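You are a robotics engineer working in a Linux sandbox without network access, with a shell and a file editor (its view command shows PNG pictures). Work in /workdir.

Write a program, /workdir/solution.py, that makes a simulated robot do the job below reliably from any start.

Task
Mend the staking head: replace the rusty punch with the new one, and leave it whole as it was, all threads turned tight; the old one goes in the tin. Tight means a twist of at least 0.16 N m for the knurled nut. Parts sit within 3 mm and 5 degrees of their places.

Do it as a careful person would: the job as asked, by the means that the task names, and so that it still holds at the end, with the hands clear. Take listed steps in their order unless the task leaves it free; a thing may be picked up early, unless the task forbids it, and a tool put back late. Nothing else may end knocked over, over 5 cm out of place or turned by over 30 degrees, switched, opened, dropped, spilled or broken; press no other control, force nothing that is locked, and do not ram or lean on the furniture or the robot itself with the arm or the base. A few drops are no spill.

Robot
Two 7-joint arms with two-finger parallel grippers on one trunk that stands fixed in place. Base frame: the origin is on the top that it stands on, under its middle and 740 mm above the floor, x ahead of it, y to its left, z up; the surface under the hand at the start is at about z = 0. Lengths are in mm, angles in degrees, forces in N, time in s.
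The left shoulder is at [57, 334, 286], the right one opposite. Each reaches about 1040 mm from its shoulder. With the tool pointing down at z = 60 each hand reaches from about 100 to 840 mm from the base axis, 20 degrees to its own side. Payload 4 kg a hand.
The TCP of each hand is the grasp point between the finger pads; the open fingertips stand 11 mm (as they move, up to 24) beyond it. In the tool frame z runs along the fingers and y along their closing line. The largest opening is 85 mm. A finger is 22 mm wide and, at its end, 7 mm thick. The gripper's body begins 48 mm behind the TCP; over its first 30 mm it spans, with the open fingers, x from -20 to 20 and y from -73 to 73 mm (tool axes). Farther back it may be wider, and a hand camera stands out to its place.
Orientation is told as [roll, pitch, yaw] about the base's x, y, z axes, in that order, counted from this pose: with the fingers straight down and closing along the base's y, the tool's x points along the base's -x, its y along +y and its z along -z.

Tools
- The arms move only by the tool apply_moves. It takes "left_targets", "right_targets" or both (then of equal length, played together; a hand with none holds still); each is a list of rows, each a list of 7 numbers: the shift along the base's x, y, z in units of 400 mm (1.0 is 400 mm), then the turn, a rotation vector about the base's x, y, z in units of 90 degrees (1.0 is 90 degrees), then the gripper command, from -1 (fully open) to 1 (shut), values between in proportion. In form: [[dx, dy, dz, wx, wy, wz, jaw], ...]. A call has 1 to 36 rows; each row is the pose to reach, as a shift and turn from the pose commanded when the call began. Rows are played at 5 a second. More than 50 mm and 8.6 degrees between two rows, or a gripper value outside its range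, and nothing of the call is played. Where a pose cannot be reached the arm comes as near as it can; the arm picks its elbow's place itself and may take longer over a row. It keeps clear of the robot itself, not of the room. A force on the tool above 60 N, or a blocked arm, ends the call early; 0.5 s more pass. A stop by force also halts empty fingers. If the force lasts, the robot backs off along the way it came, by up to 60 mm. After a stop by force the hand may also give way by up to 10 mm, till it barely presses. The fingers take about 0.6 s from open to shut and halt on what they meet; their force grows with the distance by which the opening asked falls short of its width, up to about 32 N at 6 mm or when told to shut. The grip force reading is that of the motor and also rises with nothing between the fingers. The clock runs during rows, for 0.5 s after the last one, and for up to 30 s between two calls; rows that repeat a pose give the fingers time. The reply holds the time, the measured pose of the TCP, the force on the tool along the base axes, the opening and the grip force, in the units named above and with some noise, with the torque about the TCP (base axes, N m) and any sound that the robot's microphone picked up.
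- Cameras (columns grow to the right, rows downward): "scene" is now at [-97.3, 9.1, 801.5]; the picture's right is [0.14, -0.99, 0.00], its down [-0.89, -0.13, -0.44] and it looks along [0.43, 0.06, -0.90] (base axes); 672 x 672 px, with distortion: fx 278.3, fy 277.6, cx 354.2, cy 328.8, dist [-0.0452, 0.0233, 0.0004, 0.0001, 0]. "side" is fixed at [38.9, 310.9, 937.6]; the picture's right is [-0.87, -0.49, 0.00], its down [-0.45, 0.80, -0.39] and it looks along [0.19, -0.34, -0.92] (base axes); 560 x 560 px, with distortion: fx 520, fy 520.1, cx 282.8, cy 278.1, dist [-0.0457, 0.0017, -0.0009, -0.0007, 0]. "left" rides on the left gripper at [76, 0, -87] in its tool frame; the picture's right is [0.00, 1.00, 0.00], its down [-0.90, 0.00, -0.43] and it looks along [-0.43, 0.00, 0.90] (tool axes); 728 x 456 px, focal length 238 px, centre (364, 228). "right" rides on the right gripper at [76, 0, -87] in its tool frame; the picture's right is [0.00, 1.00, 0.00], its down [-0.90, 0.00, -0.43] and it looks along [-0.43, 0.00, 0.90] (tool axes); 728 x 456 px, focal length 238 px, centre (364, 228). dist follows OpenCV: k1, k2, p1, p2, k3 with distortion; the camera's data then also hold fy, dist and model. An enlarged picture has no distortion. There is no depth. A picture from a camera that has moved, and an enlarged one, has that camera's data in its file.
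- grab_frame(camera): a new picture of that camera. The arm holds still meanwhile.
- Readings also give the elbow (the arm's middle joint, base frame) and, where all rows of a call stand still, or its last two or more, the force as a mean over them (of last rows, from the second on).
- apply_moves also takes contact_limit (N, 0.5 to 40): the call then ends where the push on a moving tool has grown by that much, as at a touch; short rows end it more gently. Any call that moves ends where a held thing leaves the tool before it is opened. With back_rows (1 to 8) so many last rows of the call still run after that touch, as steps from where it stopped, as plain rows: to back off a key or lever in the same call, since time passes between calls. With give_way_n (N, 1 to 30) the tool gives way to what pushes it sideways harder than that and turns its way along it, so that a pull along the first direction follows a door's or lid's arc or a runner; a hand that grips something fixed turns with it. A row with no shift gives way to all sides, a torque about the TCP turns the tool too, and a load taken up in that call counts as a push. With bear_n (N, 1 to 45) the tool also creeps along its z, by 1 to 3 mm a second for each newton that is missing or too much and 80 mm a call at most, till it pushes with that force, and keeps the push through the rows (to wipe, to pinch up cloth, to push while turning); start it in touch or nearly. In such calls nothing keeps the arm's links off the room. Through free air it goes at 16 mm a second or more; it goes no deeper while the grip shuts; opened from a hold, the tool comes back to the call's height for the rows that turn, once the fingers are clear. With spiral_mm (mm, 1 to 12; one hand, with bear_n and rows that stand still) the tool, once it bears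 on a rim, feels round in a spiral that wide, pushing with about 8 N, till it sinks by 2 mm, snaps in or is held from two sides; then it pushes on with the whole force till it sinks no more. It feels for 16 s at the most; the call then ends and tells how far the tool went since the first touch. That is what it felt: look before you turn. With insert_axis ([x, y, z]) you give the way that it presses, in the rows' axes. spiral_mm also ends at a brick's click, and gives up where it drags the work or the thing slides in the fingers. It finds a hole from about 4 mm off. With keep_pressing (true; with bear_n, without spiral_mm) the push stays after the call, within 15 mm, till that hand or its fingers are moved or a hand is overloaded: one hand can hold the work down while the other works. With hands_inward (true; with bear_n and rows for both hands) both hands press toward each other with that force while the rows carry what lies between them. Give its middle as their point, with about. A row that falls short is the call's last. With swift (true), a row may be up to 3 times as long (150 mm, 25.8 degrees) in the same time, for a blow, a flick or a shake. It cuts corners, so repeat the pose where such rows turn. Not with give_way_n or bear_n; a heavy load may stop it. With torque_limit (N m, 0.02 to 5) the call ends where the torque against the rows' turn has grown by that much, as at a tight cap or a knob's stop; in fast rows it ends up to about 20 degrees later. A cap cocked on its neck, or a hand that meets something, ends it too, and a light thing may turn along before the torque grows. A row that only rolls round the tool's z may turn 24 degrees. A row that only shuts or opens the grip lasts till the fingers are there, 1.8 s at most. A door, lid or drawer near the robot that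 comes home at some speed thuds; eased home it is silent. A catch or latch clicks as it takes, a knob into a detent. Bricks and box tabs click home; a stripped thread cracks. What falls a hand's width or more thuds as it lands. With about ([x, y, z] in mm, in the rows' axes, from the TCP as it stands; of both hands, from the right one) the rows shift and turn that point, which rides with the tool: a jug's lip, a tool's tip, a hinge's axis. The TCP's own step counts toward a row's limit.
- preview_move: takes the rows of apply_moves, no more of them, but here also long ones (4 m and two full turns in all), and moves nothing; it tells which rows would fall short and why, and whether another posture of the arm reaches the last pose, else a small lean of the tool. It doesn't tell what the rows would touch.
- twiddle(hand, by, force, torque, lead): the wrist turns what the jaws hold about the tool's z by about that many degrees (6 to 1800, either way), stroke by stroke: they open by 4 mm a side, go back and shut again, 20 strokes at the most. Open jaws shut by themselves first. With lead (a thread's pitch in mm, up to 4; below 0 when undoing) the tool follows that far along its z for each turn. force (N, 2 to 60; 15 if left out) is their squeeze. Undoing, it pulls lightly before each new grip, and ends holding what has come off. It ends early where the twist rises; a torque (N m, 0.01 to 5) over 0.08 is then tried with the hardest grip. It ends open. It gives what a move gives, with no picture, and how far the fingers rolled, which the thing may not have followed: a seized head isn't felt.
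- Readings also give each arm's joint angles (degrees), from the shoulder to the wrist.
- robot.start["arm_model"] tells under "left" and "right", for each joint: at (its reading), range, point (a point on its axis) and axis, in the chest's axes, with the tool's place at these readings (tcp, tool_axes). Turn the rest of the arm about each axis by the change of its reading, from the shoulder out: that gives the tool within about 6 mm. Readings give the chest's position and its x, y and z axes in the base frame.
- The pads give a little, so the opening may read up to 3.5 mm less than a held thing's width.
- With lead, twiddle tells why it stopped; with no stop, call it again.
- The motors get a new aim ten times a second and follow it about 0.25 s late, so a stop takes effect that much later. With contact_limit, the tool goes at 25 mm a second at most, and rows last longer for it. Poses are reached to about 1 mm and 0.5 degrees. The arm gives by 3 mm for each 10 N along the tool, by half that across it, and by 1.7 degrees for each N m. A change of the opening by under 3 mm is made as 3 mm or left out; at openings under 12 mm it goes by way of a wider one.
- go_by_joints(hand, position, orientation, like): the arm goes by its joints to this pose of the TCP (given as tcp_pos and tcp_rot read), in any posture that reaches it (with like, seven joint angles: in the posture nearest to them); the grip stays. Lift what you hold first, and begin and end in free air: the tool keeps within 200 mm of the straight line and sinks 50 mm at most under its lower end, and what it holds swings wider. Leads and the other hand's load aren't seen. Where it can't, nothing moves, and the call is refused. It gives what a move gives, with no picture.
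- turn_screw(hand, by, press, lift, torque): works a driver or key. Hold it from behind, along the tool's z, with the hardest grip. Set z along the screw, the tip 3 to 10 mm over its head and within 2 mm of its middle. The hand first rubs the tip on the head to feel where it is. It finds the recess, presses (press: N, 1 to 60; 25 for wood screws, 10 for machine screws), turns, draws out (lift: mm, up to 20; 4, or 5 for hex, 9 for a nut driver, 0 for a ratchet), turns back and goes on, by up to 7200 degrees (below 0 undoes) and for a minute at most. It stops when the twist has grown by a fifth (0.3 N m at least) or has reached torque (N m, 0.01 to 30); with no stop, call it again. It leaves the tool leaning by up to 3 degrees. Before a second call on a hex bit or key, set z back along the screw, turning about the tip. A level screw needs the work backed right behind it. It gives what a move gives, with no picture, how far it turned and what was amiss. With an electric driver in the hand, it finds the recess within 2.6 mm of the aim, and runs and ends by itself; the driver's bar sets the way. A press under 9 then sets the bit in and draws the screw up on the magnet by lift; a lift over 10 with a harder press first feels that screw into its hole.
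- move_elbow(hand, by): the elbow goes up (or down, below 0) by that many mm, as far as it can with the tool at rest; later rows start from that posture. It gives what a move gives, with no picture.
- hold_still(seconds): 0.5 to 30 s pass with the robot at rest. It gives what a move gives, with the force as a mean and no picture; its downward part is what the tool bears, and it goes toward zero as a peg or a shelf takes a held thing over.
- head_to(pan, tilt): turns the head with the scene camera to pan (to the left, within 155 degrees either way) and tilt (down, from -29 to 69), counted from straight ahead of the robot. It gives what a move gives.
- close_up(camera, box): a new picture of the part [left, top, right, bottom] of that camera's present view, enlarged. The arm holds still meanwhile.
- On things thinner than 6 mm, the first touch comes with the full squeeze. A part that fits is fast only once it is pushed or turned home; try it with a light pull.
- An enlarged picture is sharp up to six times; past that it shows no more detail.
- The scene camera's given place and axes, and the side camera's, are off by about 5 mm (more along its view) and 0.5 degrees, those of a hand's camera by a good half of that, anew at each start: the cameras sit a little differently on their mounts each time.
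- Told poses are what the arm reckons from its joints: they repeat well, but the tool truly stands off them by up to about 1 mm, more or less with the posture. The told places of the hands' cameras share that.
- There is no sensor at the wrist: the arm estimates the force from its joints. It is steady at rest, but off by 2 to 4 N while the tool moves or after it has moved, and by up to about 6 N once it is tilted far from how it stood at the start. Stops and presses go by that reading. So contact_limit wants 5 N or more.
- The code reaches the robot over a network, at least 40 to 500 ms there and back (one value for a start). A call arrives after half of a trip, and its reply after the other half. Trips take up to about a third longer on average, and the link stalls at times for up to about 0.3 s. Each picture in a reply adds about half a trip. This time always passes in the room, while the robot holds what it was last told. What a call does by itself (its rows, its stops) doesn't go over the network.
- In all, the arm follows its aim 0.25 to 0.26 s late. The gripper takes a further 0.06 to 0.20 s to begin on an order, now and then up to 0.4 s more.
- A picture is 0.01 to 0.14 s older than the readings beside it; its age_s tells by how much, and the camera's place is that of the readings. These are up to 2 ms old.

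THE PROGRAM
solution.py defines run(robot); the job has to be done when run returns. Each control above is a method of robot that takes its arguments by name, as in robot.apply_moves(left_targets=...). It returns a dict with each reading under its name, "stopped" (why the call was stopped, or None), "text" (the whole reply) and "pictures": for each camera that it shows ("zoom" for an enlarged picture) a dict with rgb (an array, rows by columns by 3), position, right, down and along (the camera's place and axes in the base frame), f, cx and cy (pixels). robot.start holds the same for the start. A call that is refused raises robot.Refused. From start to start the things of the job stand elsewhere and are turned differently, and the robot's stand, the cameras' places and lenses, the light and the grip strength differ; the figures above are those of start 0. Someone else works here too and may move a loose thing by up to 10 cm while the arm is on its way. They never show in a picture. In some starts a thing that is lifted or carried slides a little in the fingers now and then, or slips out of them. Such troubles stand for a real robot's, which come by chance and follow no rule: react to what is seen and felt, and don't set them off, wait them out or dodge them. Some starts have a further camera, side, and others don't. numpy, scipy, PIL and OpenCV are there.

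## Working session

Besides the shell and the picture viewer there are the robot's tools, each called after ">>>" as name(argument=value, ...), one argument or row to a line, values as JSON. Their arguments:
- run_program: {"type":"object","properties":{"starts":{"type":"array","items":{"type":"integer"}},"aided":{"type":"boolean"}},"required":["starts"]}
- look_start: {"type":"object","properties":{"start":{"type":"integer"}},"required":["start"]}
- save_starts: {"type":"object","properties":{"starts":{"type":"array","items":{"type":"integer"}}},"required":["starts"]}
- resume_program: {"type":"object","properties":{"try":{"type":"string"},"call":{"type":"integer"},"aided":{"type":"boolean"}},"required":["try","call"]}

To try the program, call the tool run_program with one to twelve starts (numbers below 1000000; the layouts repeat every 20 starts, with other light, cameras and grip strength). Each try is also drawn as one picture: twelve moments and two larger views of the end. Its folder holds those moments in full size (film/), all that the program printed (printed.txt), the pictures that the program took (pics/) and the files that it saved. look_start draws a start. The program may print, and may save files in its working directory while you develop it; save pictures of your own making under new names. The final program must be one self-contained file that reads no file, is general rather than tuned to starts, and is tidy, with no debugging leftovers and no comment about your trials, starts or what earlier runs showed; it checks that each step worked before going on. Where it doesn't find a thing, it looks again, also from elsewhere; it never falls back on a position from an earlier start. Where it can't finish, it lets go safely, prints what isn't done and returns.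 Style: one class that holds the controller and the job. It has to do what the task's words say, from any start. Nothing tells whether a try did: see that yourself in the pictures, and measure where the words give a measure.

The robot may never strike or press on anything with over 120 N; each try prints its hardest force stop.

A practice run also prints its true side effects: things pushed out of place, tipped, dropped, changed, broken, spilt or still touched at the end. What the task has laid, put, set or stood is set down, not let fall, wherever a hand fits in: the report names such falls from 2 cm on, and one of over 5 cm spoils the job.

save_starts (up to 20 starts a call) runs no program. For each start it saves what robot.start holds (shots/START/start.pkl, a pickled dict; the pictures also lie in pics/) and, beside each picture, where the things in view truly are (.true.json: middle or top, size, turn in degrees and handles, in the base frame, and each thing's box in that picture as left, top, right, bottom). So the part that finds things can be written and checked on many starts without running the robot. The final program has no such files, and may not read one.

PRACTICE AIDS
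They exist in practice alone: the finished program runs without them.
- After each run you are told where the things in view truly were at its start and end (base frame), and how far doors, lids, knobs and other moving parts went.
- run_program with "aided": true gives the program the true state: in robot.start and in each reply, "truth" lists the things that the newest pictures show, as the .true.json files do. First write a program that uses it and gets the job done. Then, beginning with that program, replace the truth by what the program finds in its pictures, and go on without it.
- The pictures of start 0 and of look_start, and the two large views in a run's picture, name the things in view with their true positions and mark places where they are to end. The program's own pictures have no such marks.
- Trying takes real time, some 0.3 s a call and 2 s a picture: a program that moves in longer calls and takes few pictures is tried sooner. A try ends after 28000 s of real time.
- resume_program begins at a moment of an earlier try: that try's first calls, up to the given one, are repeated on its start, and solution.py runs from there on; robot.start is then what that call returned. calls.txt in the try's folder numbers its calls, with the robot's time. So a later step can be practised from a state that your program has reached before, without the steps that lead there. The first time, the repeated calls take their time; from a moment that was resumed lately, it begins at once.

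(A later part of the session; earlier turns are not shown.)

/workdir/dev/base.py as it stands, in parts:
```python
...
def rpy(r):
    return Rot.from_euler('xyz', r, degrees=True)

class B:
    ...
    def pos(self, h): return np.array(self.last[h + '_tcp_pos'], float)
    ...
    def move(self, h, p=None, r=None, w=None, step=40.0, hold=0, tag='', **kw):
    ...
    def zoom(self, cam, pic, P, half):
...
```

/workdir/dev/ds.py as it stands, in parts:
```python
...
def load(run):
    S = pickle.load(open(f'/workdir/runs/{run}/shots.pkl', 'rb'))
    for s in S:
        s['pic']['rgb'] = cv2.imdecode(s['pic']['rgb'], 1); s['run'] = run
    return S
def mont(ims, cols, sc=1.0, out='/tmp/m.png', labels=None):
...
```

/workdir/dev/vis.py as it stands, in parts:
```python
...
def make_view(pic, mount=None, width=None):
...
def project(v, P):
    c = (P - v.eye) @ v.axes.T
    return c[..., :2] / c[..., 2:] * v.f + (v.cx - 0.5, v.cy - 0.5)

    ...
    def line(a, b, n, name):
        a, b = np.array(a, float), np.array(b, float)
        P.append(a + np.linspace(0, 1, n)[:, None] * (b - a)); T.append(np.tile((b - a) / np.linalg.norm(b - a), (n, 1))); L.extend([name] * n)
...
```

```bash
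cd /workdir; cat dev/vis.py; cat dev/t4.py; cat dev/ds.py
```

```text
import numpy as np, cv2
from types import SimpleNamespace as NS
from scipy.spatial.transform import Rotation as Rot
from scipy.ndimage import map_coordinates

CAM_AT = np.array([76.4, 0.0, -86.9])
CAM_AXES = np.array([[0, 1, 0], [-0.9026, 0, -0.4305], [-0.4305, 0, 0.9026]])
BINS = 12
PAD = dict(half=10.95, length=37.45, rubber=1.62, thick=6.7, corner=4.9, tip=24.2)

def make_view(pic, mount=None, width=None):
    axes = np.array([pic['right'], pic['down'], pic['along']], float)
    v = NS(rgb=pic['rgb'], f=pic['f'], cx=pic['cx'], cy=pic['cy'], eye=np.array(pic['position'], float), axes=axes, tool=None, width=width, near=None)
    if mount is not None:
        R = Rot.from_matrix(axes.T @ CAM_AXES).as_matrix()
        v.tool = (v.eye - R @ CAM_AT, R)
        v.eye, v.axes = v.tool[0] + R @ mount[0], mount[1] @ R.T
    return v

def project(v, P):
    c = (P - v.eye) @ v.axes.T
    return c[..., :2] / c[..., 2:] * v.f + (v.cx - 0.5, v.cy - 0.5)

def prepare(v):
    if v.near is not None: return
    img = cv2.GaussianBlur(np.sqrt(v.rgb.astype(np.float32) + 6), (0, 0), 1.2)
    v.gx, v.gy = cv2.Sobel(img, cv2.CV_32F, 1, 0) / 8, cv2.Sobel(img, cv2.CV_32F, 0, 1) / 8
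    v.noise = max(float(np.median(np.hypot(v.gx, v.gy).max(2))), 0.012)
    k = 100 / v.noise
    edge = cv2.Canny(np.int16(np.clip(v.gx * k, -2e4, 2e4)), np.int16(np.clip(v.gy * k, -2e4, 2e4)), 250, 450, L2gradient=True) > 0
    angle = np.arctan2(2 * (v.gx * v.gy).sum(2), (v.gx ** 2 - v.gy ** 2).sum(2)) / 2 / np.pi * BINS
    v.edge = edge
    v.near = np.stack([cv2.distanceTransform(np.uint8(~(edge & (np.abs((angle - b + BINS / 2) % BINS - BINS / 2) < 1.1))), cv2.DIST_L2, 3) for b in range(BINS)])

def normals(v, P, T):
    uv = project(v, P)
    t = project(v, P + 0.05 * T) - uv
    n = np.stack([-t[:, 1], t[:, 0]], 1)
    return uv, n / (np.linalg.norm(n, axis=1, keepdims=True) + 1e-12)

def agreement(v, P, T, shifts, tol):
    _, n = normals(v, P, T)
    b = np.round(np.arctan2(n[:, 1], n[:, 0]) / np.pi * BINS).astype(int) % BINS
    uv = np.round(project(v, P[None] + shifts[:, None])).astype(int)
    H, W = v.rgb.shape[:2]
    inside = (uv[..., 0] >= 0) & (uv[..., 0] < W) & (uv[..., 1] >= 0) & (uv[..., 1] < H)
    d = v.near[b[None], uv[..., 1].clip(0, H - 1), uv[..., 0].clip(0, W - 1)]
    return (inside * np.exp(-0.5 * (d / tol) ** 2)).mean(1)

def offsets(v, P, T, reach):
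    uv, n = normals(v, P, T)
    d = np.arange(-reach - 1, reach + 1.01, 0.5)
    at = (uv[:, None] + d[None, :, None] * n[:, None]).astype(np.float32)
    gx, gy = (cv2.remap(g, at[..., 0], at[..., 1], cv2.INTER_CUBIC) for g in (v.gx, v.gy))
    across = np.linalg.norm(gx * n[:, None, :1] + gy * n[:, None, 1:], axis=2)
    along = np.linalg.norm(gy * n[:, None, :1] - gx * n[:, None, 1:], axis=2)
    a, m, c = across[:, :-2], across[:, 1:-1], across[:, 2:]
    merit = ((m >= a) & (m > c) & (m > 2 * along[:, 1:-1])) * m ** 2 / (m ** 2 + (6 * v.noise) ** 2) * np.exp(-0.5 * (d[1:-1] / reach) ** 2)
    k = merit.argmax(1); i = np.arange(len(k))
    a, m, c = a[i, k], m[i, k], c[i, k]
    return n, d[1:-1][k] + 0.25 * (a - c) / np.minimum(a - 2 * m + c, -1e-9) * (merit[i, k] > 0), merit[i, k]

def jacobian(v, P, n, origin):
    c = (P - v.eye) @ v.axes.T
    g = np.c_[n, -(n * c[:, :2]).sum(1) / c[:, 2]] * (v.f / c[:, 2:]) @ v.axes
    return np.c_[g, np.cross(P - origin, g)]

def refine(views, edges, pose, basis, prior=None):
    """Gauss-Newton on edge offsets; rows of basis: motions (mm, rad) of one sigma"""
    x = np.zeros(len(basis)) if prior is None else prior
    for reach in (6, 4, 3, 2, 2, 2):
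        A, b = np.eye(len(basis)), -x
        for v in views:
            P, T = edges(v, pose)
            if len(P) < 5: continue
            n, d, w = offsets(v, P, T, reach)
            J = jacobian(v, P, n, pose[0]) @ basis.T
            w = w / (1 + (2 * d / reach) ** 2) / 4
            A = A + (J.T * w) @ J; b = b + (J.T * w) @ d
        step = np.linalg.solve(A, b)
        x = x + step
        m = step @ basis
        pose = (pose[0] + m[:3], Rot.from_rotvec(m[3:]).as_matrix() @ pose[1])
    return pose

def tip(w, pad=PAD):
    return pad['tip'] - 57.5 + np.sqrt(57.5 ** 2 - (w / 2 - 5.6) ** 2)

def pad_edges(w, pad=PAD, label=False):
    z1 = tip(w, pad) + 0.002 * w; w = w + 0.15; z0 = z1 - pad['length']; h = pad['half']; rc = pad['corner']
    P, T, L = [], [], []
    def line(a, b, n, name):
        a, b = np.array(a, float), np.array(b, float)
        P.append(a + np.linspace(0, 1, n)[:, None] * (b - a)); T.append(np.tile((b - a) / np.linalg.norm(b - a), (n, 1))); L.extend([name] * n)
    for s in (-1, 1):
        y = s * w / 2
        line((h, y + s * pad['rubber'], z0 + 1), (h, y + s * pad['rubber'], z1 - rc), 24, 'rub')
        line((h, y + s * pad['thick'], z0 + 1), (h, y + s * pad['thick'], z1 - rc), 24, 'out')
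        line((-h, y, z0 + 1), (-h, y, z1 - rc), 24, 'far')
        line((h, y + s * (pad['rubber'] + 0.7), z0), (h, y + s * (pad['thick'] - 0.7), z0), 8, 'bot')
        e = np.array([CAM_AT[0] - (h - rc), CAM_AT[2] - (z1 - rc)])
        a = np.arctan2(e[1], e[0]) + np.arccos(rc / np.linalg.norm(e))
        x, z = h - rc + rc * np.cos(a), z1 - rc + rc * np.sin(a)
        line((x, y + s * 0.7, z), (x, y + s * (pad['thick'] - 0.7), z), 12, 'tip')
        a = np.radians(np.linspace(10, 80, 8))
        P.append(np.c_[-h + rc - rc * np.cos(a), np.full(8, y), z1 - rc + rc * np.sin(a)]); T.append(np.c_[np.sin(a), np.zeros(8), np.cos(a)]); L.extend(['arc'] * 8)
        line((-h + rc, y, z1), (h - rc, y, z1), 8, 'end')
    return (np.vstack(P), np.vstack(T), np.array(L)) if label else (np.vstack(P), np.vstack(T))

def grid(axes, reach, n):
    g = np.stack(np.meshgrid(*[np.linspace(-reach, reach, n)] * len(axes)), -1).reshape(-1, len(axes))
    return g @ np.array(axes, float)

def calibrate(pics, pad=PAD):
    views = []
    for pic, w in pics:
        v = make_view(pic, width=w); v.eye, v.axes = CAM_AT, CAM_AXES; prepare(v); views.append(v)
    def edges(v, pose):
        P, T = pad_edges(v.width, pad)
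        return pose[0] + (P - CAM_AT) @ pose[1].T, T @ pose[1].T
    pose = (CAM_AT.copy(), np.eye(3))
    for reach, n in ((10, 17), (1.5, 7)):
        sh = grid(np.eye(3), reach, n)
        s = sum(agreement(v, *edges(v, pose), sh, max(2, reach / n * v.f / 100)) for v in views)
        pose = (pose[0] + sh[s.argmax()], pose[1])
    pose = refine(views, edges, pose, np.diag([3, 3, 3, .006, .006, .006]))
    q = np.mean([agreement(v, *edges(v, pose), np.zeros((1, 3)), 1.5)[0] for v in views])
    mount = (CAM_AT + (CAM_AT - pose[0]) @ pose[1], CAM_AXES @ pose[1])
    return mount, q, views, pose, edges

def overlay(v, P, scale=1):
    im = cv2.resize(np.uint8(255 * (v.rgb / 255.) ** 0.7), None, fx=scale, fy=scale, interpolation=cv2.INTER_CUBIC)
    for u in (project(v, P) + 0.5) * scale - 0.5:
        cv2.circle(im, (int(round(u[0] * 16)), int(round(u[1] * 16))), 12, (255, 0, 0), -1, cv2.LINE_AA, 4)
    return im

def rectify(v, origin, zs, half, ppm=12):
    u = np.cross([0, 0, 1.], v.eye - origin); u /= np.linalg.norm(u)
    a = np.arange(-half, half, 1 / ppm); z = np.arange(zs[1], zs[0], -1 / ppm)
    P = origin + a[None, :, None] * u + z[:, None, None] * np.array([0, 0, 1.])
    uv = project(v, P).astype(np.float32)
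    im = cv2.remap(np.uint8(255 * (v.rgb / 255.) ** 0.6), uv[..., 0], uv[..., 1], cv2.INTER_CUBIC)
    for k in range(int(zs[0]) + 1, int(zs[1])):
        y = int((zs[1] - k) * ppm)
        cv2.line(im, (0, y), (25 if k % 5 else im.shape[1], y), (255, 0, 255), 1)
        if k % 5 == 0: cv2.putText(im, str(k), (28, y - 2), 0, 0.45, (255, 0, 0), 1)
    for k in range(-half + 1, half):
        x = int((k + half) * ppm)
        cv2.line(im, (x, 0), (x, 20 if k % 5 else im.shape[0]), (0, 255, 255), 1)
    return im

SHAPES = {
 'cap': dict(outer=[(0, 22.5), (82, 22.5), (84, 20.5)], bore=[]),
 'nut': dict(outer=[(0, 14.5), (7.5, 14.5), (7.5, 15.1), (33, 15.1), (33, 14.5), (34.8, 14.5), (36, 13.3)], bore=[(0, 10), (33, 10), (33, 3.7), (36, 3.7)]),
 'collar': dict(outer=[(0, 7.1), (0.8, 7.9), (10.2, 7.9), (11, 7.1)], bore=[(0, 3.7), (0.9, 2.8), (10.1, 2.8), (11, 3.7)]),
 'punch': dict(outer=[(0, 4.5), (0.5, 5), (24, 5), (24, 2.5), (37, 2.5), (39.5, 1.1), (47, 1.1), (48, 0.4)], bore=[]),
 'holder': dict(outer=[(66, 19), (73.3, 19), (75, 17.3), (75, 6), (82, 6), (82, 9.75), (102.8, 9.75), (104, 8.5)], bore=[(94, 5.3), (103, 5.3), (104, 6.4)]),
}

def inside(shape, Q, margin=0.12):
    z, r = Q[..., 2], np.hypot(Q[..., 0], Q[..., 1])
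    o = np.array(shape['outer'], float)
    m = (z > o[0, 0] + margin) & (z < o[-1, 0] - margin) & (r < np.minimum(np.interp(z - margin, *o.T), np.interp(z + margin, *o.T)) - margin)
    if len(shape['bore']):
        m &= r > np.interp(z, *np.array(shape['bore'], float).T, left=-1) + margin
    return m

def outline(shape, eye, gap=0.7):
    """returns theta, segment index a, b, blend, is-ring"""
    o = np.array(shape['outer'], float); al = np.vstack([o, np.array(shape['bore'], float).reshape(-1, 2)])
    rows = []
    for i, (z, r) in enumerate(al):
        if r < 2: continue
        n = int(np.clip(2 * np.pi * r / gap, 12, 72))
        rows += [(t, i, i, 0, 1) for t in np.arange(n) * 2 * np.pi / n]
    rho, th = np.hypot(eye[0], eye[1]), np.arctan2(eye[1], eye[0])
    for i in range(len(o) - 1):
        (z0, r0), (z1, r1) = o[i], o[i + 1]
        if z1 - z0 < 2: continue
        c = (r0 + (r1 - r0) * (eye[2] - z0) / (z1 - z0)) / rho
        if abs(c) < 1:
            n = int(np.clip((z1 - z0) / gap, 2, 30))
            rows += [(th + s * np.arccos(c), i, i + 1, t, 0) for s in (-1, 1) for t in (np.arange(n) + .5) / n]
    return np.array(rows), al

def points(rows, al):
    th, a, b, t, ring = rows.T
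    a, b = al[a.astype(int)], al[b.astype(int)]
    z, r = (a + t[:, None] * (b - a)).T
    c, s = np.cos(th), np.sin(th)
    T = np.where(ring[:, None] > 0, np.c_[-s, c, 0 * c], np.c_[(b - a)[:, 1] * c, (b - a)[:, 1] * s, (b - a)[:, 0]])
    return np.c_[r * c, r * s, z], T / np.linalg.norm(T, axis=1, keepdims=True)

STEPS = 0.3 * 1.13 ** np.arange(50)
def hidden(v, P, solids):
    d = v.eye - P; d /= np.linalg.norm(d, axis=1, keepdims=True)
    Q = P[:, None] + STEPS[None, :, None] * d[:, None]
    m = np.zeros(len(P), bool)
    for shape, pose in solids:
        m |= inside(shape, (Q - pose[0]) @ pose[1]).any(1)
    if v.tool is not None:
        e = (v.eye - v.tool[0]) @ v.tool[1]; p = (P - v.tool[0]) @ v.tool[1]
        z, y = tip(v.width), v.width / 2
        for lo, hi in (((-11, y + .3, z - 38), (11, y + 7, z)), ((-7, y + 6, z - 38), (7, y + 13, z - 7)), ((-19, y + 1, -70), (19, 70, z - 44)), ((-32, -40, -120), (32, 40, -62))):
            for s in ([1, 1, 1], [1, -1, 1]):
                t0, t1 = (np.array(lo) - p * s) / ((e - p) * s + 1e-9), (np.array(hi) - p * s) / ((e - p) * s + 1e-9)
                m |= np.minimum(t0, t1).max(1).clip(0) < np.maximum(t0, t1).min(1)
    uv = project(v, P); H, W = v.rgb.shape[:2]
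    return m | (uv.min(1) < 3) | (uv[:, 0] > W - 4) | (uv[:, 1] > H - 4)

def solid_edges(v, pose, stack, others=(), info=False):
    solids = [(SHAPES[n], (pose[0] + z * pose[1][:, 2], pose[1])) for n, z in stack]
    P, T, I = [], [], []
    for (n, _), (shape, (o, R)) in zip(stack, solids):
        rows, al = outline(shape, (v.eye - o) @ R)
        p, t = points(rows, al); p, t = o + p @ R.T, t @ R.T
        k = ~hidden(v, p, solids + list(others))
        P.append(p[k]); T.append(t[k]); I.append((n, rows[k], o, R))
    return (np.vstack(P), np.vstack(T), I) if info else (np.vstack(P), np.vstack(T))

def match(v, stack, poses, axes, reach, basis, others=()):
    prepare(v)
    edges = lambda v, pose: solid_edges(v, pose, stack, others)
    px = v.f / np.linalg.norm(poses[0][0] + stack[-1][1] * poses[0][1][:, 2] - v.eye)
    step = max(reach / 14, 2 / px)
    best = None
    for pose in poses:
        P, T = edges(v, pose)
        if len(P) < 20: continue
        sh = grid(axes, reach, 2 * int(reach / step) + 1)
        s = agreement(v, P, T, sh, max(1.5, 0.6 * step * px))
        if best is None or s.max() > best[0]: best = (s.max(), (pose[0] + sh[s.argmax()], pose[1]))
    pose = best[1]
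    sh = grid(axes, 2 * step, 13)
    pose = (pose[0] + sh[agreement(v, *edges(v, pose), sh, 1.5).argmax()], pose[1])
    pose = refine([v], edges, pose, basis)
    return pose, agreement(v, *edges(v, pose), np.zeros((1, 3)), 1.5)[0]
from ds import *; from vis import *
import time,sys
NAME={'guard cap':'cap','knurled nut':'nut','brass collar':'collar','rusty punch':'punch','new punch':'punch'}
def cases(runs):
  rng=np.random.default_rng(0)
  for run in runs:
    S=load(run)
    M={h:calibrate([(s['pic'],s['w']) for s in S if s['tag']=='cal' and s['hand']==h])[0] for h in('left','right')}
    T={}
    for s in S:
        T.update(s['truth'])
        kind,_,name=s['tag'].partition(' ')
        if name not in NAME: continue
        if run=='007_start2' and 'new punch' in name: break
        if run=='007_start1' and T.get('brass collar',{}).get('centre',[0])[0]==39: break
        v=make_view(s['pic'],M[s['hand']],s['w']); n=NAME[name]; t=T.get(name)
        c=np.array([*T['staking head']['centre'][:2],0.]); I=np.eye(3)
        up=np.diag([3,3,1,.004,.004,1e-6])
        if kind in('look','done','set'):
            o=np.array([*t['centre'][:2],t['foot_top_z'][0]])
            if o[2]>50:
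                o=c; stack={'cap':[('cap',66)],'nut':[('holder',0),('punch',94),('nut',97)],'collar':[('holder',0),('punch',94),('collar',118)],'punch':[('holder',0),('punch',94)]}[n]
            else: stack=[(n,0)]
            yield s,v,o,dict(stack=stack,poses=[(o+np.r_[rng.uniform(-4,4,2),0],I)],axes=I[:2],reach=7,basis=up)
        elif kind=='aim':
            o=np.array([*t['centre'][:2],t['foot_top_z'][0]])
            stack={'cap':[('holder',0),('punch',94),('nut',97)],'nut':[('holder',0),('punch',94),('collar',118)],'collar':[('holder',0),('punch',94)],'punch':[('holder',0)]}[n]
            yield s,v,c,dict(stack=stack,poses=[(c+np.r_[rng.uniform(-4,4,2),0],I)],axes=I[:2],reach=7,basis=up,others=[(SHAPES[n],(o,I))])
        elif kind.startswith('held'):
            o=np.array([*t['centre'][:2],t['foot_top_z'][0]]); X,Y,Z=v.tool[1].T
            o0=o-Y*((o-v.tool[0])@Y)+X*rng.uniform(-3,3)+Z*rng.uniform(-3,3); z=np.zeros(3)
            yield s,v,o,dict(stack=[(n,0)],poses=[(o0,I)],axes=[X,Z],reach=6,basis=np.array([np.r_[3*X,z],np.r_[.3*Y,z],np.r_[3*Z,z],np.r_[z,.03*Y],np.r_[z,.003*X]]))
if __name__=='__main__':
    ims=[];L=[]
    for s,v,o,kw in cases(sys.argv[1:]):
        t=time.time(); pose,q=match(v,**kw)
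        print(s['run'],s['hand'],s['tag'].ljust(20),'err',((pose[0]-o)@v.tool[1]).round(2),'intool',((pose[0]-v.tool[0])@v.tool[1]).round(2),'tilt',np.degrees(pose[1][:2,2]).round(1),'q %.2f'%q,'t %.1f'%(time.time()-t))
        ims.append(overlay(v,solid_edges(v,pose,kw['stack'],kw.get('others',()))[0])[:,164:564]); L.append(s['tag'])
    mont(ims[:20],5,1,labels=L); mont(ims[20:40],5,1,labels=L[20:],out='/tmp/m2.png')
import pickle, cv2, numpy as np, glob
from PIL import Image, ImageDraw
def load(run):
    S = pickle.load(open(f'/workdir/runs/{run}/shots.pkl', 'rb'))
    for s in S:
        s['pic']['rgb'] = cv2.imdecode(s['pic']['rgb'], 1); s['run'] = run
    return S
def mont(ims, cols, sc=1.0, out='/tmp/m.png', labels=None):
    ims = [Image.fromarray(i) for i in ims]
    ims = [i.resize((int(i.width*sc), int(i.height*sc)), Image.LANCZOS) for i in ims]
    w = max(i.width for i in ims); h = max(i.height for i in ims)
    M = Image.new('RGB', (w*cols, h*((len(ims)+cols-1)//cols)))
    for k, i in enumerate(ims):
        if labels: ImageDraw.Draw(i).text((3, 3), labels[k], fill=(255, 0, 255))
        M.paste(i, ((k % cols)*w, (k//cols)*h))
    M.save(out)
```

```bash
cd /workdir; ls shots/0 shots/0/pics; cat shots/0/pics/000_scene.true.json; python3 - <<'E'
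import json,glob
for s in range(20):
    T={}
    for f in glob.glob(f'shots/{s}/pics/*.true.json'):
        d=json.load(open(f))
        L=d if isinstance(d,list) else d.get('things',d)
        for t in L:
            if 'centre' in t: T[t['name']]=t
    print(s, {k[:14]:(v['centre'][:2],v.get('yaw')) for k,v in T.items() if k in('staking head','tin','punch block','new punch','staking head leaflet')})
E
```

```text
shots/0:
pics
start.pkl

shots/0/pics:
000_left.json
000_left.png
000_left.true.json
000_right.json
000_right.png
000_right.true.json
000_scene.json
000_scene.png
000_scene.true.json
000_side.json
000_side.png
000_side.true.json
{"time_s": 0.0, "things": [{"name": "staking head", "centre": [277.0, 8.0, 52.0], "size": [120.0, 120.0, 104.0], "yaw": -124.0, "tilt": 0, "foot_top_z": [0.0, 104.0], "box": [344, 313, 397, 359]}, {"name": "new punch", "centre": [216.0, -196.0, 30.0], "size": [10.0, 10.0, 48.0], "yaw": -114.0, "tilt": 0, "foot_top_z": [6.0, 54.0], "box": [434, 354, 440, 361]}, {"name": "guard cap", "centre": [277.0, 8.0, 108.0], "size": [45.0, 45.0, 84.0], "yaw": -124.0, "tilt": 0, "foot_top_z": [66.0, 150.0], "box": [364, 304, 382, 331]}, {"name": "tin", "top": [183.0, 233.0, 4.0], "size": [114.0, 84.0], "yaw": -87.0}, {"name": "staking head leaflet", "centre": [540.0, 4.0, 133.0], "size": [420.0, 193.0, 265.0], "yaw": -91.0, "tilt": 0, "foot_top_z": [0.0, 265.0], "box": [316, 186, 464, 298]}, {"name": "blue air hose", "centre": [493.0, 390.0, 4.0], "corners": [[471.0, 484.0, 7.0], [479.0, 310.0, 3.0], [508.0, 308.0, 3.0], [515.0, 484.0, 7.0]], "top_z": 7.0, "box": [244, 256, 297, 274]}, {"name": "tin", "centre": [183.0, 233.0, 13.0], "size": [130.0, 100.0, 25.0], "yaw": -87.0, "tilt": 0, "foot_top_z": [0.0, 25.0], "box": [268, 332, 316, 368]}, {"name":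 "blue hose plug", "centre": [471.0, 502.0, 7.0], "size": [14.0, 14.0, 40.0], "yaw": 180.0, "tilt": 90, "foot_top_z": [0.0, 14.0], "box": [234, 263, 245, 268]}, {"name": "punch block", "centre": [209.0, -193.0, 8.0], "size": [70.0, 60.0, 16.0], "yaw": -114.0, "tilt": 0, "foot_top_z": [0.0, 16.0], "box": [418, 348, 450, 377]}, {"name": "blue hose plug", "centre": [515.0, 502.0, 7.0], "size": [14.0, 14.0, 40.0], "yaw": -180.0, "tilt": 90, "foot_top_z": [0.0, 14.0], "box": [239, 254, 249, 258]}, {"name": "blue hose plug", "centre": [557.0, 502.0, 7.0], "size": [14.0, 14.0, 40.0], "yaw": -180.0, "tilt": 90, "foot_top_z": [-1.0, 15.0], "box": [242, 245, 253, 249]}]}0 {'staking head': ([277.0, 8.0], -124.0), 'new punch': ([216.0, -196.0], -114.0), 'staking head l': ([540.0, 4.0], -91.0), 'tin': ([183.0, 233.0], -87.0), 'punch block': ([209.0, -193.0], -114.0)}
1 {'staking head': ([227.0, 15.0], -43.0), 'new punch': ([205.0, -161.0], -80.0), 'staking head l': ([540.0, 43.0], -84.0), 'punch block': ([197.0, -162.0], -80.0), 'tin': ([231.0, 238.0], -106.0)}
2 {'staking head': ([213.0, 82.0], 7.0), 'new punch': ([84.0, 229.0], 78.0), 'tin': ([104.0, -111.0], 81.0)}
3 {'staking head': ([230.0, 73.0], 100.0), 'new punch': ([173.0, 243.0], 88.0), 'tin': ([130.0, -184.0], 91.0), 'punch block': ([181.0, 243.0], 88.0)}
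4 {'staking head': ([136.0, -117.0], -121.0), 'new punch': ([200.0, -270.0], -97.0), 'staking head l': ([518.0, -107.0], -95.0), 'punch block': ([192.0, -269.0], -97.0), 'tin': ([192.0, 125.0], -99.0)}
5 {'staking head': ([173.0, 0.0], 66.0), 'new punch': ([74.0, 192.0], 100.0), 'punch block': ([82.0, 194.0], 100.0)}
6 {'staking head': ([267.0, -14.0], -96.0), 'new punch': ([204.0, -170.0], -72.0), 'staking head l': ([545.0, 48.0], -99.0), 'tin': ([204.0, 229.0], -97.0), 'punch block': ([196.0, -172.0], -72.0)}
7 {'staking head': ([178.0, 57.0], -63.0), 'new punch': ([178.0, -175.0], -75.0), 'staking head l': ([532.0, -9.0], -73.0), 'tin': ([236.0, 232.0], -74.0), 'punch block': ([170.0, -177.0], -75.0)}
8 {'staking head': ([271.0, -3.0], -128.0), 'new punch': ([172.0, -180.0], -108.0), 'staking head l': ([489.0, -8.0], -94.0), 'tin': ([166.0, 189.0], -80.0)}
9 {'staking head': ([158.0, -65.0], -83.0), 'new punch': ([115.0, -219.0], -90.0), 'staking head l': ([426.0, -32.0], -82.0)}
10 {'staking head': ([168.0, -67.0], -56.0), 'new punch': ([159.0, -241.0], -106.0), 'staking head l': ([478.0, -114.0], -82.0), 'punch block': ([151.0, -239.0], -106.0)}
11 {'staking head': ([181.0, 89.0], 20.0), 'new punch': ([109.0, 234.0], 92.0), 'punch block': ([117.0, 235.0], 92.0), 'tin': ([68.0, -139.0], 87.0)}
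12 {'staking head': ([292.0, 16.0], -99.0), 'new punch': ([184.0, -174.0], -111.0), 'staking head l': ([540.0, 0.0], -82.0), 'punch block': ([177.0, -172.0], -111.0), 'tin': ([190.0, 240.0], -100.0)}
13 {'staking head': ([304.0, -54.0], -79.0), 'new punch': ([201.0, -253.0], -107.0), 'staking head l': ([529.0, -45.0], -84.0), 'tin': ([232.0, 143.0], -99.0), 'punch block': ([194.0, -251.0], -107.0)}
14 {'staking head': ([265.0, 37.0], -36.0), 'new punch': ([206.0, -130.0], -58.0), 'staking head l': ([531.0, 81.0], -86.0), 'punch block': ([199.0, -135.0], -58.0), 'tin': ([181.0, 294.0], -89.0)}
15 {'staking head': ([241.0, -3.0], 87.0), 'new punch': ([123.0, 201.0], 120.0)}
16 {'staking head': ([141.0, 111.0], -50.0), 'new punch': ([206.0, -41.0], -83.0), 'staking head l': ([513.0, 129.0], -87.0), 'punch block': ([198.0, -42.0], -83.0), 'tin': ([188.0, 322.0], -94.0)}
17 {'staking head': ([291.0, 19.0], -163.0), 'new punch': ([178.0, -147.0], -101.0), 'staking head l': ([545.0, 69.0], -101.0), 'punch block': ([170.0, -145.0], -101.0), 'tin': ([220.0, 290.0], -84.0)}
18 {'staking head': ([287.0, -96.0], -56.0), 'new punch': ([178.0, -251.0], -112.0), 'staking head l': ([524.0, -84.0], -95.0), 'punch block': ([170.0, -248.0], -112.0)}
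19 {'staking head': ([182.0, -22.0], -114.0), 'new punch': ([195.0, -230.0], -110.0), 'staking head l': ([537.0, -118.0], -106.0), 'tin': ([184.0, 142.0], -91.0), 'punch block': ([187.0, -227.0], -110.0)}
```

```bash
cd /workdir/dev; python3 - <<'E'
from ds import *
ims=[];L=[]
for r in ['007_start1','007_start2','007_start4']:
    S=load(r)
    for s in S:
        if s['tag']=='scenez': ims.append(s['pic']['rgb']); L.append(r)
mont(ims,3,0.9,labels=L)
E
```

```text
(no output)
```

View /tmp/m.png

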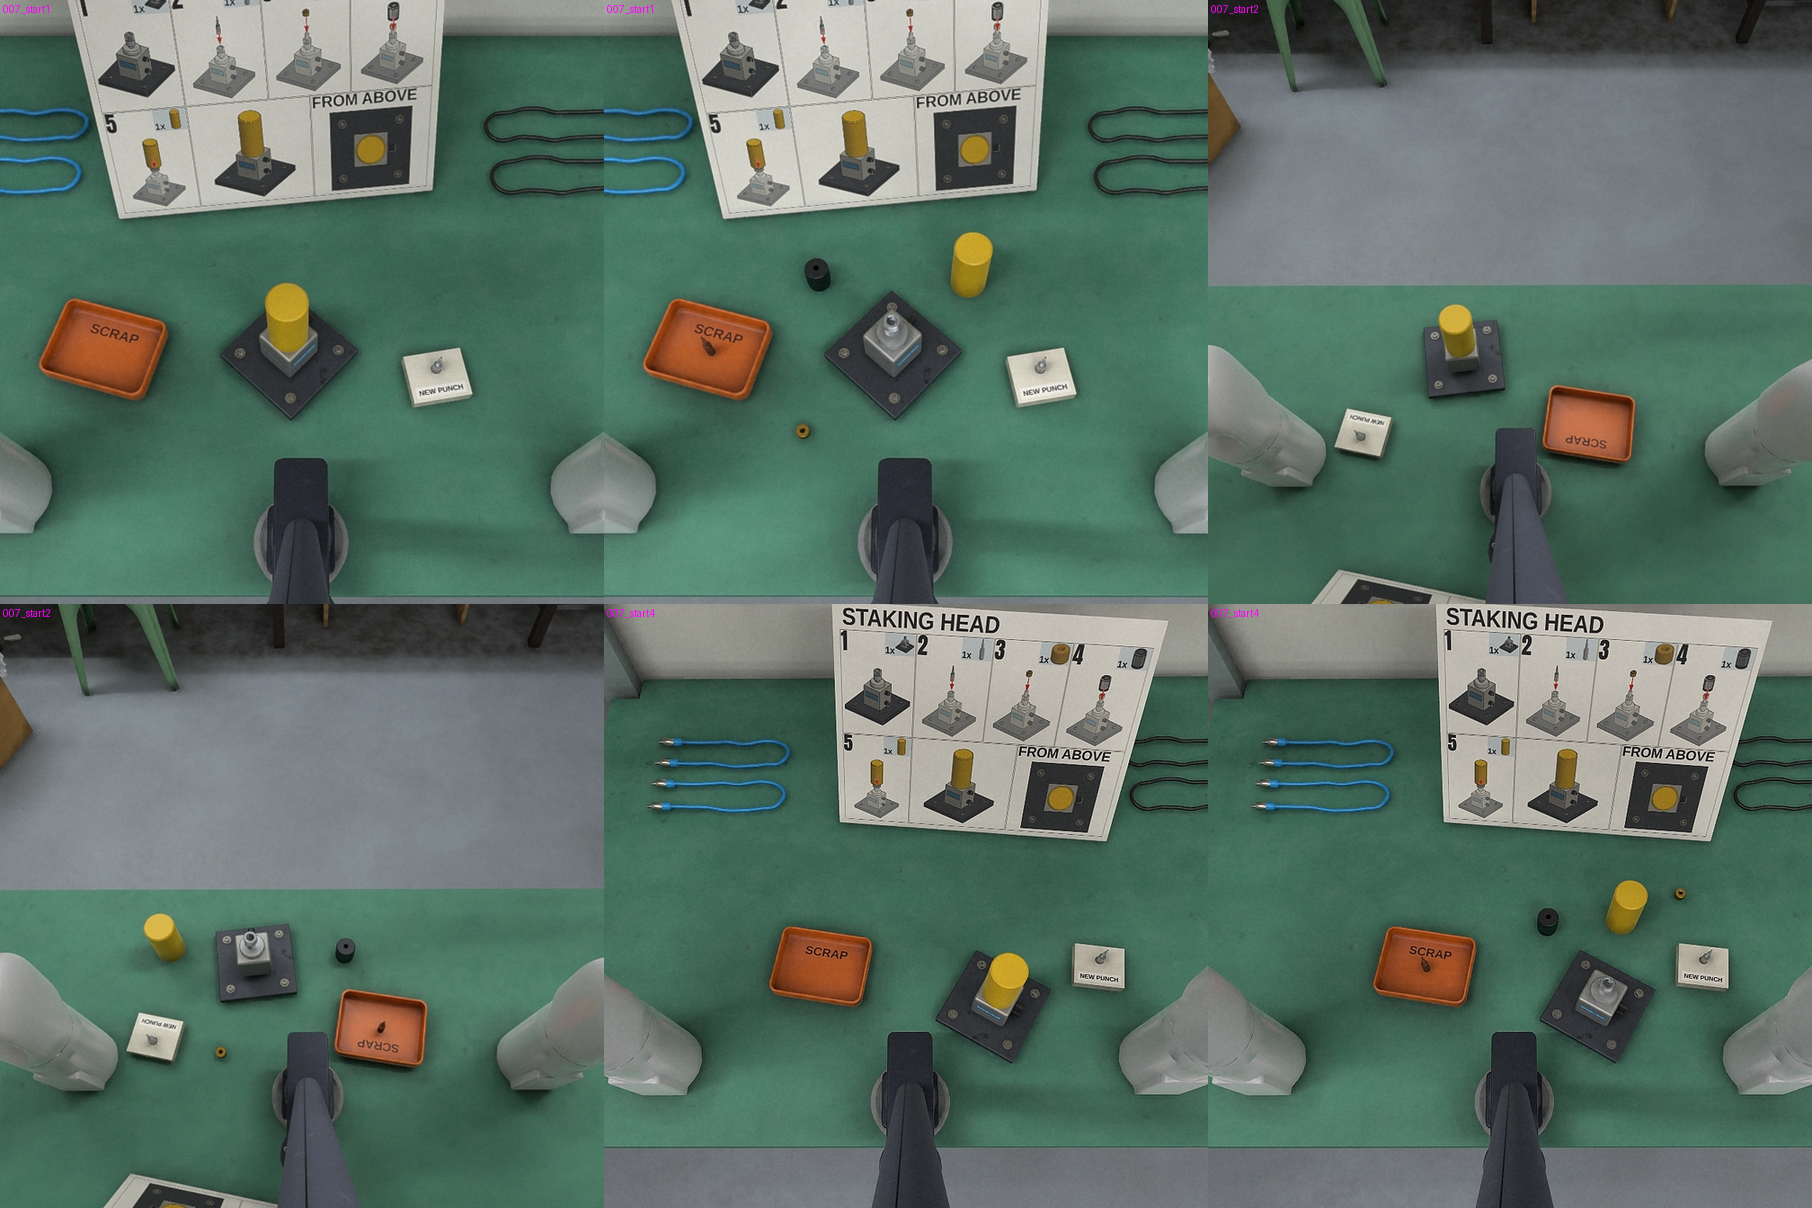

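```bash
cd /workdir/dev; cat > t5.py <<'E'
import pickle,json,numpy as np,cv2,glob
def proj(pic,P):
    ax=np.array([pic['right'],pic['down'],pic['along']],float); c=ax@(np.array(P,float)-pic['position'])
    return int(pic['cx']+pic['f']*c[0]/c[2]),int(pic['cy']+pic['f']*c[1]/c[2])
for s in range(20):
    S=pickle.load(open(f'../shots/{s}/start.pkl','rb')); pic=S['pictures']['scene']
    T={t['name']:t for t in json.load(open(f'../shots/{s}/pics/000_scene.true.json'))['things'] if 'centre' in t}
    hsv=cv2.cvtColor(pic['rgb'],cv2.COLOR_RGB2HSV)
    g=(hsv[...,0]>55)&(hsv[...,0]<95)&(hsv[...,1]>50)
    out=f"{s:2d} f{pic['f']:.0f} at{np.round(pic['position'])} tab{np.median(hsv[g],0)} "
    for n,z in(('guard cap',140),('tin',4),('punch block',16)):
        if n in T:
            u,v=proj(pic,[*T[n]['centre'][:2],z]); out+=f"{n[:3]}{np.median(hsv[v-4:v+5,u-4:u+5].reshape(-1,3),0)} "
    print(out)
S=pickle.load(open(f'../shots/0/start.pkl','rb')); print(S.keys()); print(S['arm_model']['right'])
E
python3 t5.py
cat > e6.py <<'E'
SH = {'left': np.array([60., 330.]), 'right': np.array([60., -330.])}
def run(robot):
    b=B(robot)
    def prev(h, poses):
        p0,r0=b.cmd[h]
        rows=[[float(x) for x in list((np.array(p)-p0)/400)+list((r*r0.inv()).as_rotvec(degrees=True)/90)+[-1]] for p,r in poses]
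        r=robot.preview_move(**{h+'_targets':rows})
        print({k:v for k,v in r.items()})
    p,r=b.cmd['right']
    prev('right',[(p+[0,0,-50],r)])
    prev('right',[(p+[0,0,-50],r),(p+[900,0,-50],r)])
    prev('right',[(p,rpy([0,0,90])*r),(p,rpy([0,0,179])*r)])
    prev('right',[(p,rpy([0,0,-90])*r),(p,rpy([0,0,-179])*r),(p,rpy([0,0,-260])*r)])
    prev('right',[([200,0,215],rpy([0,0,-90])),([84,229,215],rpy([0,0,-90])),([84,229,43],rpy([0,0,-90]))])
    try:
        print(robot.preview_move(right_targets=[[0,0,0,0,0,-3.,-1]])['text'])
    except robot.Refused as e: print('refused',e)
    print(robot.start['text'][-1500:])
E
cat base.py e6.py > ../solution.py
```

```text
 0 f278 at[-97.   9. 802.] tab[ 77.  97. 117.] gua[ 23. 203. 221.] tin[ 10. 197. 186.] pun[ 22.  27. 198.] 
 1 f356 at[-91.   0. 807.] tab[ 78. 101. 111.] gua[ 23. 202. 203.] tin[ 10. 192. 174.] pun[ 28.  21. 172.] 
 2 f273 at[-104.    0.  796.] tab[ 76.  97. 102.] gua[ 23. 181. 199.] tin[  9. 150. 201.] 
 3 f273 at[-90. -14. 810.] tab[78. 96. 89.] gua[ 22. 174. 176.] tin[  9. 155. 187.] pun[ 22.  21. 156.] 
 4 f296 at[-101.   -5.  798.] tab[ 77.  98. 104.] gua[ 23. 206. 197.] tin[ 10. 197. 174.] pun[ 23.  24. 170.] 
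 5 f267 at[-99.  -2. 799.] tab[ 82. 107.  99.] gua[ 24. 168. 175.] pun[ 73.  10. 173.] 
 6 f293 at[-99.  -3. 800.] tab[74. 94. 95.] gua[ 22. 211. 173.] tin[ 10. 204. 153.] pun[ 20.  39. 173.] 
 7 f297 at[-103.   18.  799.] tab[ 82. 105. 111.] gua[ 24. 195. 199.] tin[ 10. 189. 171.] pun[ 40.   4. 183.] 
 8 f335 at[-92.   5. 806.] tab[75. 99. 96.] gua[ 23. 209. 173.] tin[ 10. 203. 145.] 
 9 f325 at[-104.   13.  797.] tab[ 80. 107. 105.] gua[ 24. 201. 185.] 
10 f294 at[-103.    6.  797.] tab[ 72.  92. 101.] gua[ 22. 211. 197.] pun[ 19.  47. 172.] 
11 f313 at[-106.   19.  797.] tab[ 78.  97. 123.] gua[ 23. 176. 233.] tin[  9. 139. 224.] pun[ 30.  17. 208.] 
12 f339 at[-105.   17.  797.] tab[ 76. 100. 109.] gua[ 23. 204. 204.] tin[ 10. 199. 171.] pun[ 24.  29. 195.] 
13 f363 at[-104.  -13.  797.] tab[ 80. 104. 101.] gua[ 23. 202. 173.] tin[ 10. 197. 166.] pun[ 30.  15. 148.] 
14 f270 at[-98.  10. 801.] tab[ 80. 102. 111.] gua[ 23. 201. 205.] tin[ 10. 189. 181.] pun[ 23.  16. 197.] 
15 f321 at[-103.    6.  797.] tab[75. 94. 94.] gua[ 23. 188. 164.] 
16 f363 at[-106.   38.  804.] tab[ 77. 102. 106.] gua[ 23. 201. 181.] tin[ 11. 195. 181.] pun[ 27.  26. 178.] 
17 f282 at[-99.  34. 808.] tab[ 78. 102. 115.] gua[ 23. 203. 206.] tin[ 11. 194. 185.] pun[ 27.  21. 207.] 
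18 f314 at[-96.   3. 802.] tab[ 73. 100. 115.] gua[ 23. 209. 205.] pun[ 27.  38. 183.] 
19 f342 at[-103.   -3.  797.] tab[ 79. 106. 106.] gua[ 24. 202. 193.] tin[ 10. 185. 170.] pun[ 33.  18. 172.] 
dict_keys(['stopped', 'text', 'clock', 'left_tcp_pos', 'left_tcp_rot', 'left_contact_force', 'left_ft_torque', 'left_grip_width', 'left_grasp_force', 'left_joint angles', 'left_elbow', 'right_tcp_pos', 'right_tcp_rot', 'right_contact_force', 'right_ft_torque', 'right_grip_width', 'right_grasp_force', 'right_joint angles', 'right_elbow', 'chest position', 'chest axes', 'head pan, tilt', 'pictures', 'arm_model'])
{'at': [14.99, 3.87, -18.54, 86.87, 1.23, 89.45, 146.49], 'range': [[-175.0, 175.0], [-126.0, 126.0], [-175.0, 175.0], [2.0, 145.0], [-175.0, 175.0], [-117.0, 117.0], [-175.0, 175.0]], 'point': [[60.0, -330.0, -128.3], [61.4, -335.2, 0.0], [76.8, -337.7, 209.9], [86.9, -328.7, 420.0], [257.2, -208.3, 418.2], [345.5, -149.7, 417.2], [345.4, -149.5, 249.7]], 'axis': [[0.0, 0.0, 1.0], [-0.2587, 0.966, 0.0], [-0.0652, -0.0175, -0.9977], [-0.5517, 0.8338, 0.0215], [-0.8338, -0.552, 0.0094], [-0.552, 0.8339, 0.0001], [-0.0001, -0.0001, 1.0]], 'slides': [False, False, False, False, False, False, False], 'tcp': [345.4, -149.5, 107.7], 'tool_axes': [[-1.0, 0.0001, -0.0001], [0.0001, 1.0, 0.0001], [0.0001, 0.0001, -1.0]]}
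```

>>> run_program(
  starts=[2],
)

```text
start 2: the program ran to its end; ended at 2 s after 6 calls; force stops 0; side effects: none; picture: runs/008_start2/film.png
truly, at the start (base frame, mm): staking head middle [213.0, 82.0, 52.0], turned 7.0 degrees; new punch middle [84.0, 229.0, 30.0], turned 78.0 degrees; guard cap middle [213.0, 82.0, 108.0], turned 7.0 degrees; tin top [104.0, -111.0, 4.0], turned 81.0 degrees; tin middle [104.0, -111.0, 13.0], turned 81.0 degrees
truly, at the end (base frame, mm): staking head middle [213.0, 82.0, 52.0], turned 7.0 degrees; new punch middle [84.0, 229.0, 30.0], turned 78.0 degrees; guard cap middle [213.0, 82.0, 108.0], turned 7.0 degrees; tin top [104.0, -111.0, 4.0], turned 81.0 degrees; tin middle [104.0, -111.0, 13.0], turned 81.0 degrees
{'stopped': None, 'text': 'every row is in reach', 'every row is in reach': '', 'pictures': {}}
{'stopped': None, 'text': 'right hand would fall short: row 2 (row 2: joint 4 at its end (1 is at the shoulder); short by 612.0 mm and 0.0 degrees; no clear posture reaches the last pose from here)', 'right hand would fall short': 'row 2 (row 2: joint 4 at its end (1 is at the shoulder); short by 612.0 mm and 0.0 degrees; no clear posture reaches the last pose from here)', 'pictures': {}}
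{'stopped': None, 'text': 'right hand would fall short: row 2 (row 2: joint 6, 7 at its end (1 is at the shoulder); short by 1.0 mm and 80.0 degrees; another posture of the arm reaches the last pose)', 'right hand would fall short': 'row 2 (row 2: joint 6, 7 at its end (1 is at the shoulder); short by 1.0 mm and 80.0 degrees; another posture of the arm reaches the last pose)', 'pictures': {}}
{'stopped': None, 'text': 'every row is in reach', 'every row is in reach': '', 'pictures': {}}
{'stopped': None, 'text': 'right hand would fall short: row 2, 3 (row 2: the arm would meet the other arm; short by 49.0 mm and 0.0 degrees; no clear posture reaches the last pose from here; it does with the tool turned by [21.0, 21.0, 0.0] degrees about the base axes)', 'right hand would fall short': 'row 2, 3 (row 2: the arm would meet the other arm; short by 49.0 mm and 0.0 degrees; no clear posture reaches the last pose from here; it does with the tool turned by [21.0, 21.0, 0.0] degrees about the base axes)', 'pictures': {}}
every row is in reach
clock: 0.0
left_tcp_pos: [458.1, 432.8, 362.8]
left_tcp_rot: [0.0, 0.0, 0.0]
left_contact_force: [0.0, 0.0, 0.0]
left_ft_torque: [0.0, 0.0, 0.0]
left_grip_width: 85.2
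left_grasp_force: 0.0
left_joint angles: [7.9, 14.0, 30.2, 81.5, -7.0, 86.4, -158.1]
left_elbow: [165.0, 322.0, 692.9]
right_tcp_pos: [376.5, -1.0, 289.9]
right_tcp_rot: [0.1, 0.0, -0.1]
right_contact_force: [0.0, 0.0, 0.0]
right_ft_torque: [0.0, 0.0, 0.0]
right_grip_width: 85.2
right_grasp_force: 0.2
right_joint angles: [44.9, 21.1, -1.5, 83.4, 0.5, 75.3, 133.6]
right_elbow: [171.1, -227.0, 678.1]
chest position: [0.2, -0.1, 285.8]
chest axes: [[1.0, -0.0002, 0.0], [0.0002, 1.0, 0.0], [0.0, 0.0, 1.0]]
head pan, tilt: [0.1, 69.5]
```

```bash
cd /workdir/dev; cat > e7.py <<'E'
def run(robot):
    b=B(robot); b.show=lambda *a:None
    h='right'
    b.move(h,[450,-100,560],[0,0,-90])
    r=robot.head_to(pan=-10,tilt=12)
    out=[]
    for yaw,w in((-100,85),(-10-180,85),(-190,20)):
        b.move(h,[450,-100,560],[0,0,yaw],w=w,hold=2)
        p=robot.grab_frame(camera='scene')['pictures']['scene']
        z=b.zoom('scene',p,[450,-100,690],100)['pictures']['zoom']
        out.append((dict(z),b.pos(h),b.last[h+'_tcp_rot']))
        print(b.pos(h),b.last[h+'_tcp_rot'])
    pickle.dump(out,open('g.pkl','wb'))
E
cat base.py e7.py > ../solution.py
```

```text
(no output)
```

>>> run_program(
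  starts=[2],
  aided=true,
)

```text
start 2: the program ran to its end; ended at 15 s after 11 calls; force stops 0; side effects: none; picture: runs/009_start2/film.png
truly, at the start (base frame, mm): staking head middle [213.0, 82.0, 52.0], turned 7.0 degrees; new punch middle [84.0, 229.0, 30.0], turned 78.0 degrees; guard cap middle [213.0, 82.0, 108.0], turned 7.0 degrees; tin top [104.0, -111.0, 4.0], turned 81.0 degrees; tin middle [104.0, -111.0, 13.0], turned 81.0 degrees
truly, at the end (base frame, mm): staking head middle [213.0, 82.0, 52.0], turned 7.0 degrees; new punch middle [84.0, 229.0, 30.0], turned 78.0 degrees; guard cap middle [213.0, 82.0, 108.0], turned 7.0 degrees; tin top [104.0, -111.0, 4.0], turned 81.0 degrees
[435.2 -82.4 509.1] [0.6, 0.1, -83.1]
[435.5 -82.8 510.8] [0.2, 1.1, -173.4]
[435.5 -82.8 510.9] [0.2, 1.1, -173.3]
```

```bash
cd /workdir/dev; cat > t6.py <<'E'
from ds import *; from vis import *
G=pickle.load(open('../runs/009_start2/g.pkl','rb'))
ims=[]
for (pic,pos,rot),ax in zip(G,(0,1,1)):
    R=Rot.from_euler('xyz',rot,degrees=True).as_matrix()@np.diag([-1.,1,-1])
    v=make_view(pic)
    a=np.arange(-130,130,.5); z=np.arange(-350,40,.5)
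    P=pos+a[None,:,None]*R[:,ax]+z[:,None,None]*R[:,2]
    uv=project(v,P).astype(np.float32); im=cv2.remap(pic['rgb'],uv[...,0],uv[...,1],cv2.INTER_CUBIC)
    for k in range(-350,40,25):
        y=int((k+350)*2); cv2.line(im,(0,y),(im.shape[1] if k%50==0 else 30,y),(255,0,255),1); cv2.putText(im,str(k),(2,y-2),0,.4,(255,255,0))
    for k in range(-125,130,25):
        x=int((k+130)*2); cv2.line(im,(x,0),(x,im.shape[0] if k%50==0 else 30),(0,255,255),1); cv2.putText(im,str(k),(x+2,12),0,.4,(255,255,0))
    ims.append(im)
mont(ims,3)
E
python3 t6.py
```

```text
(no output)
```

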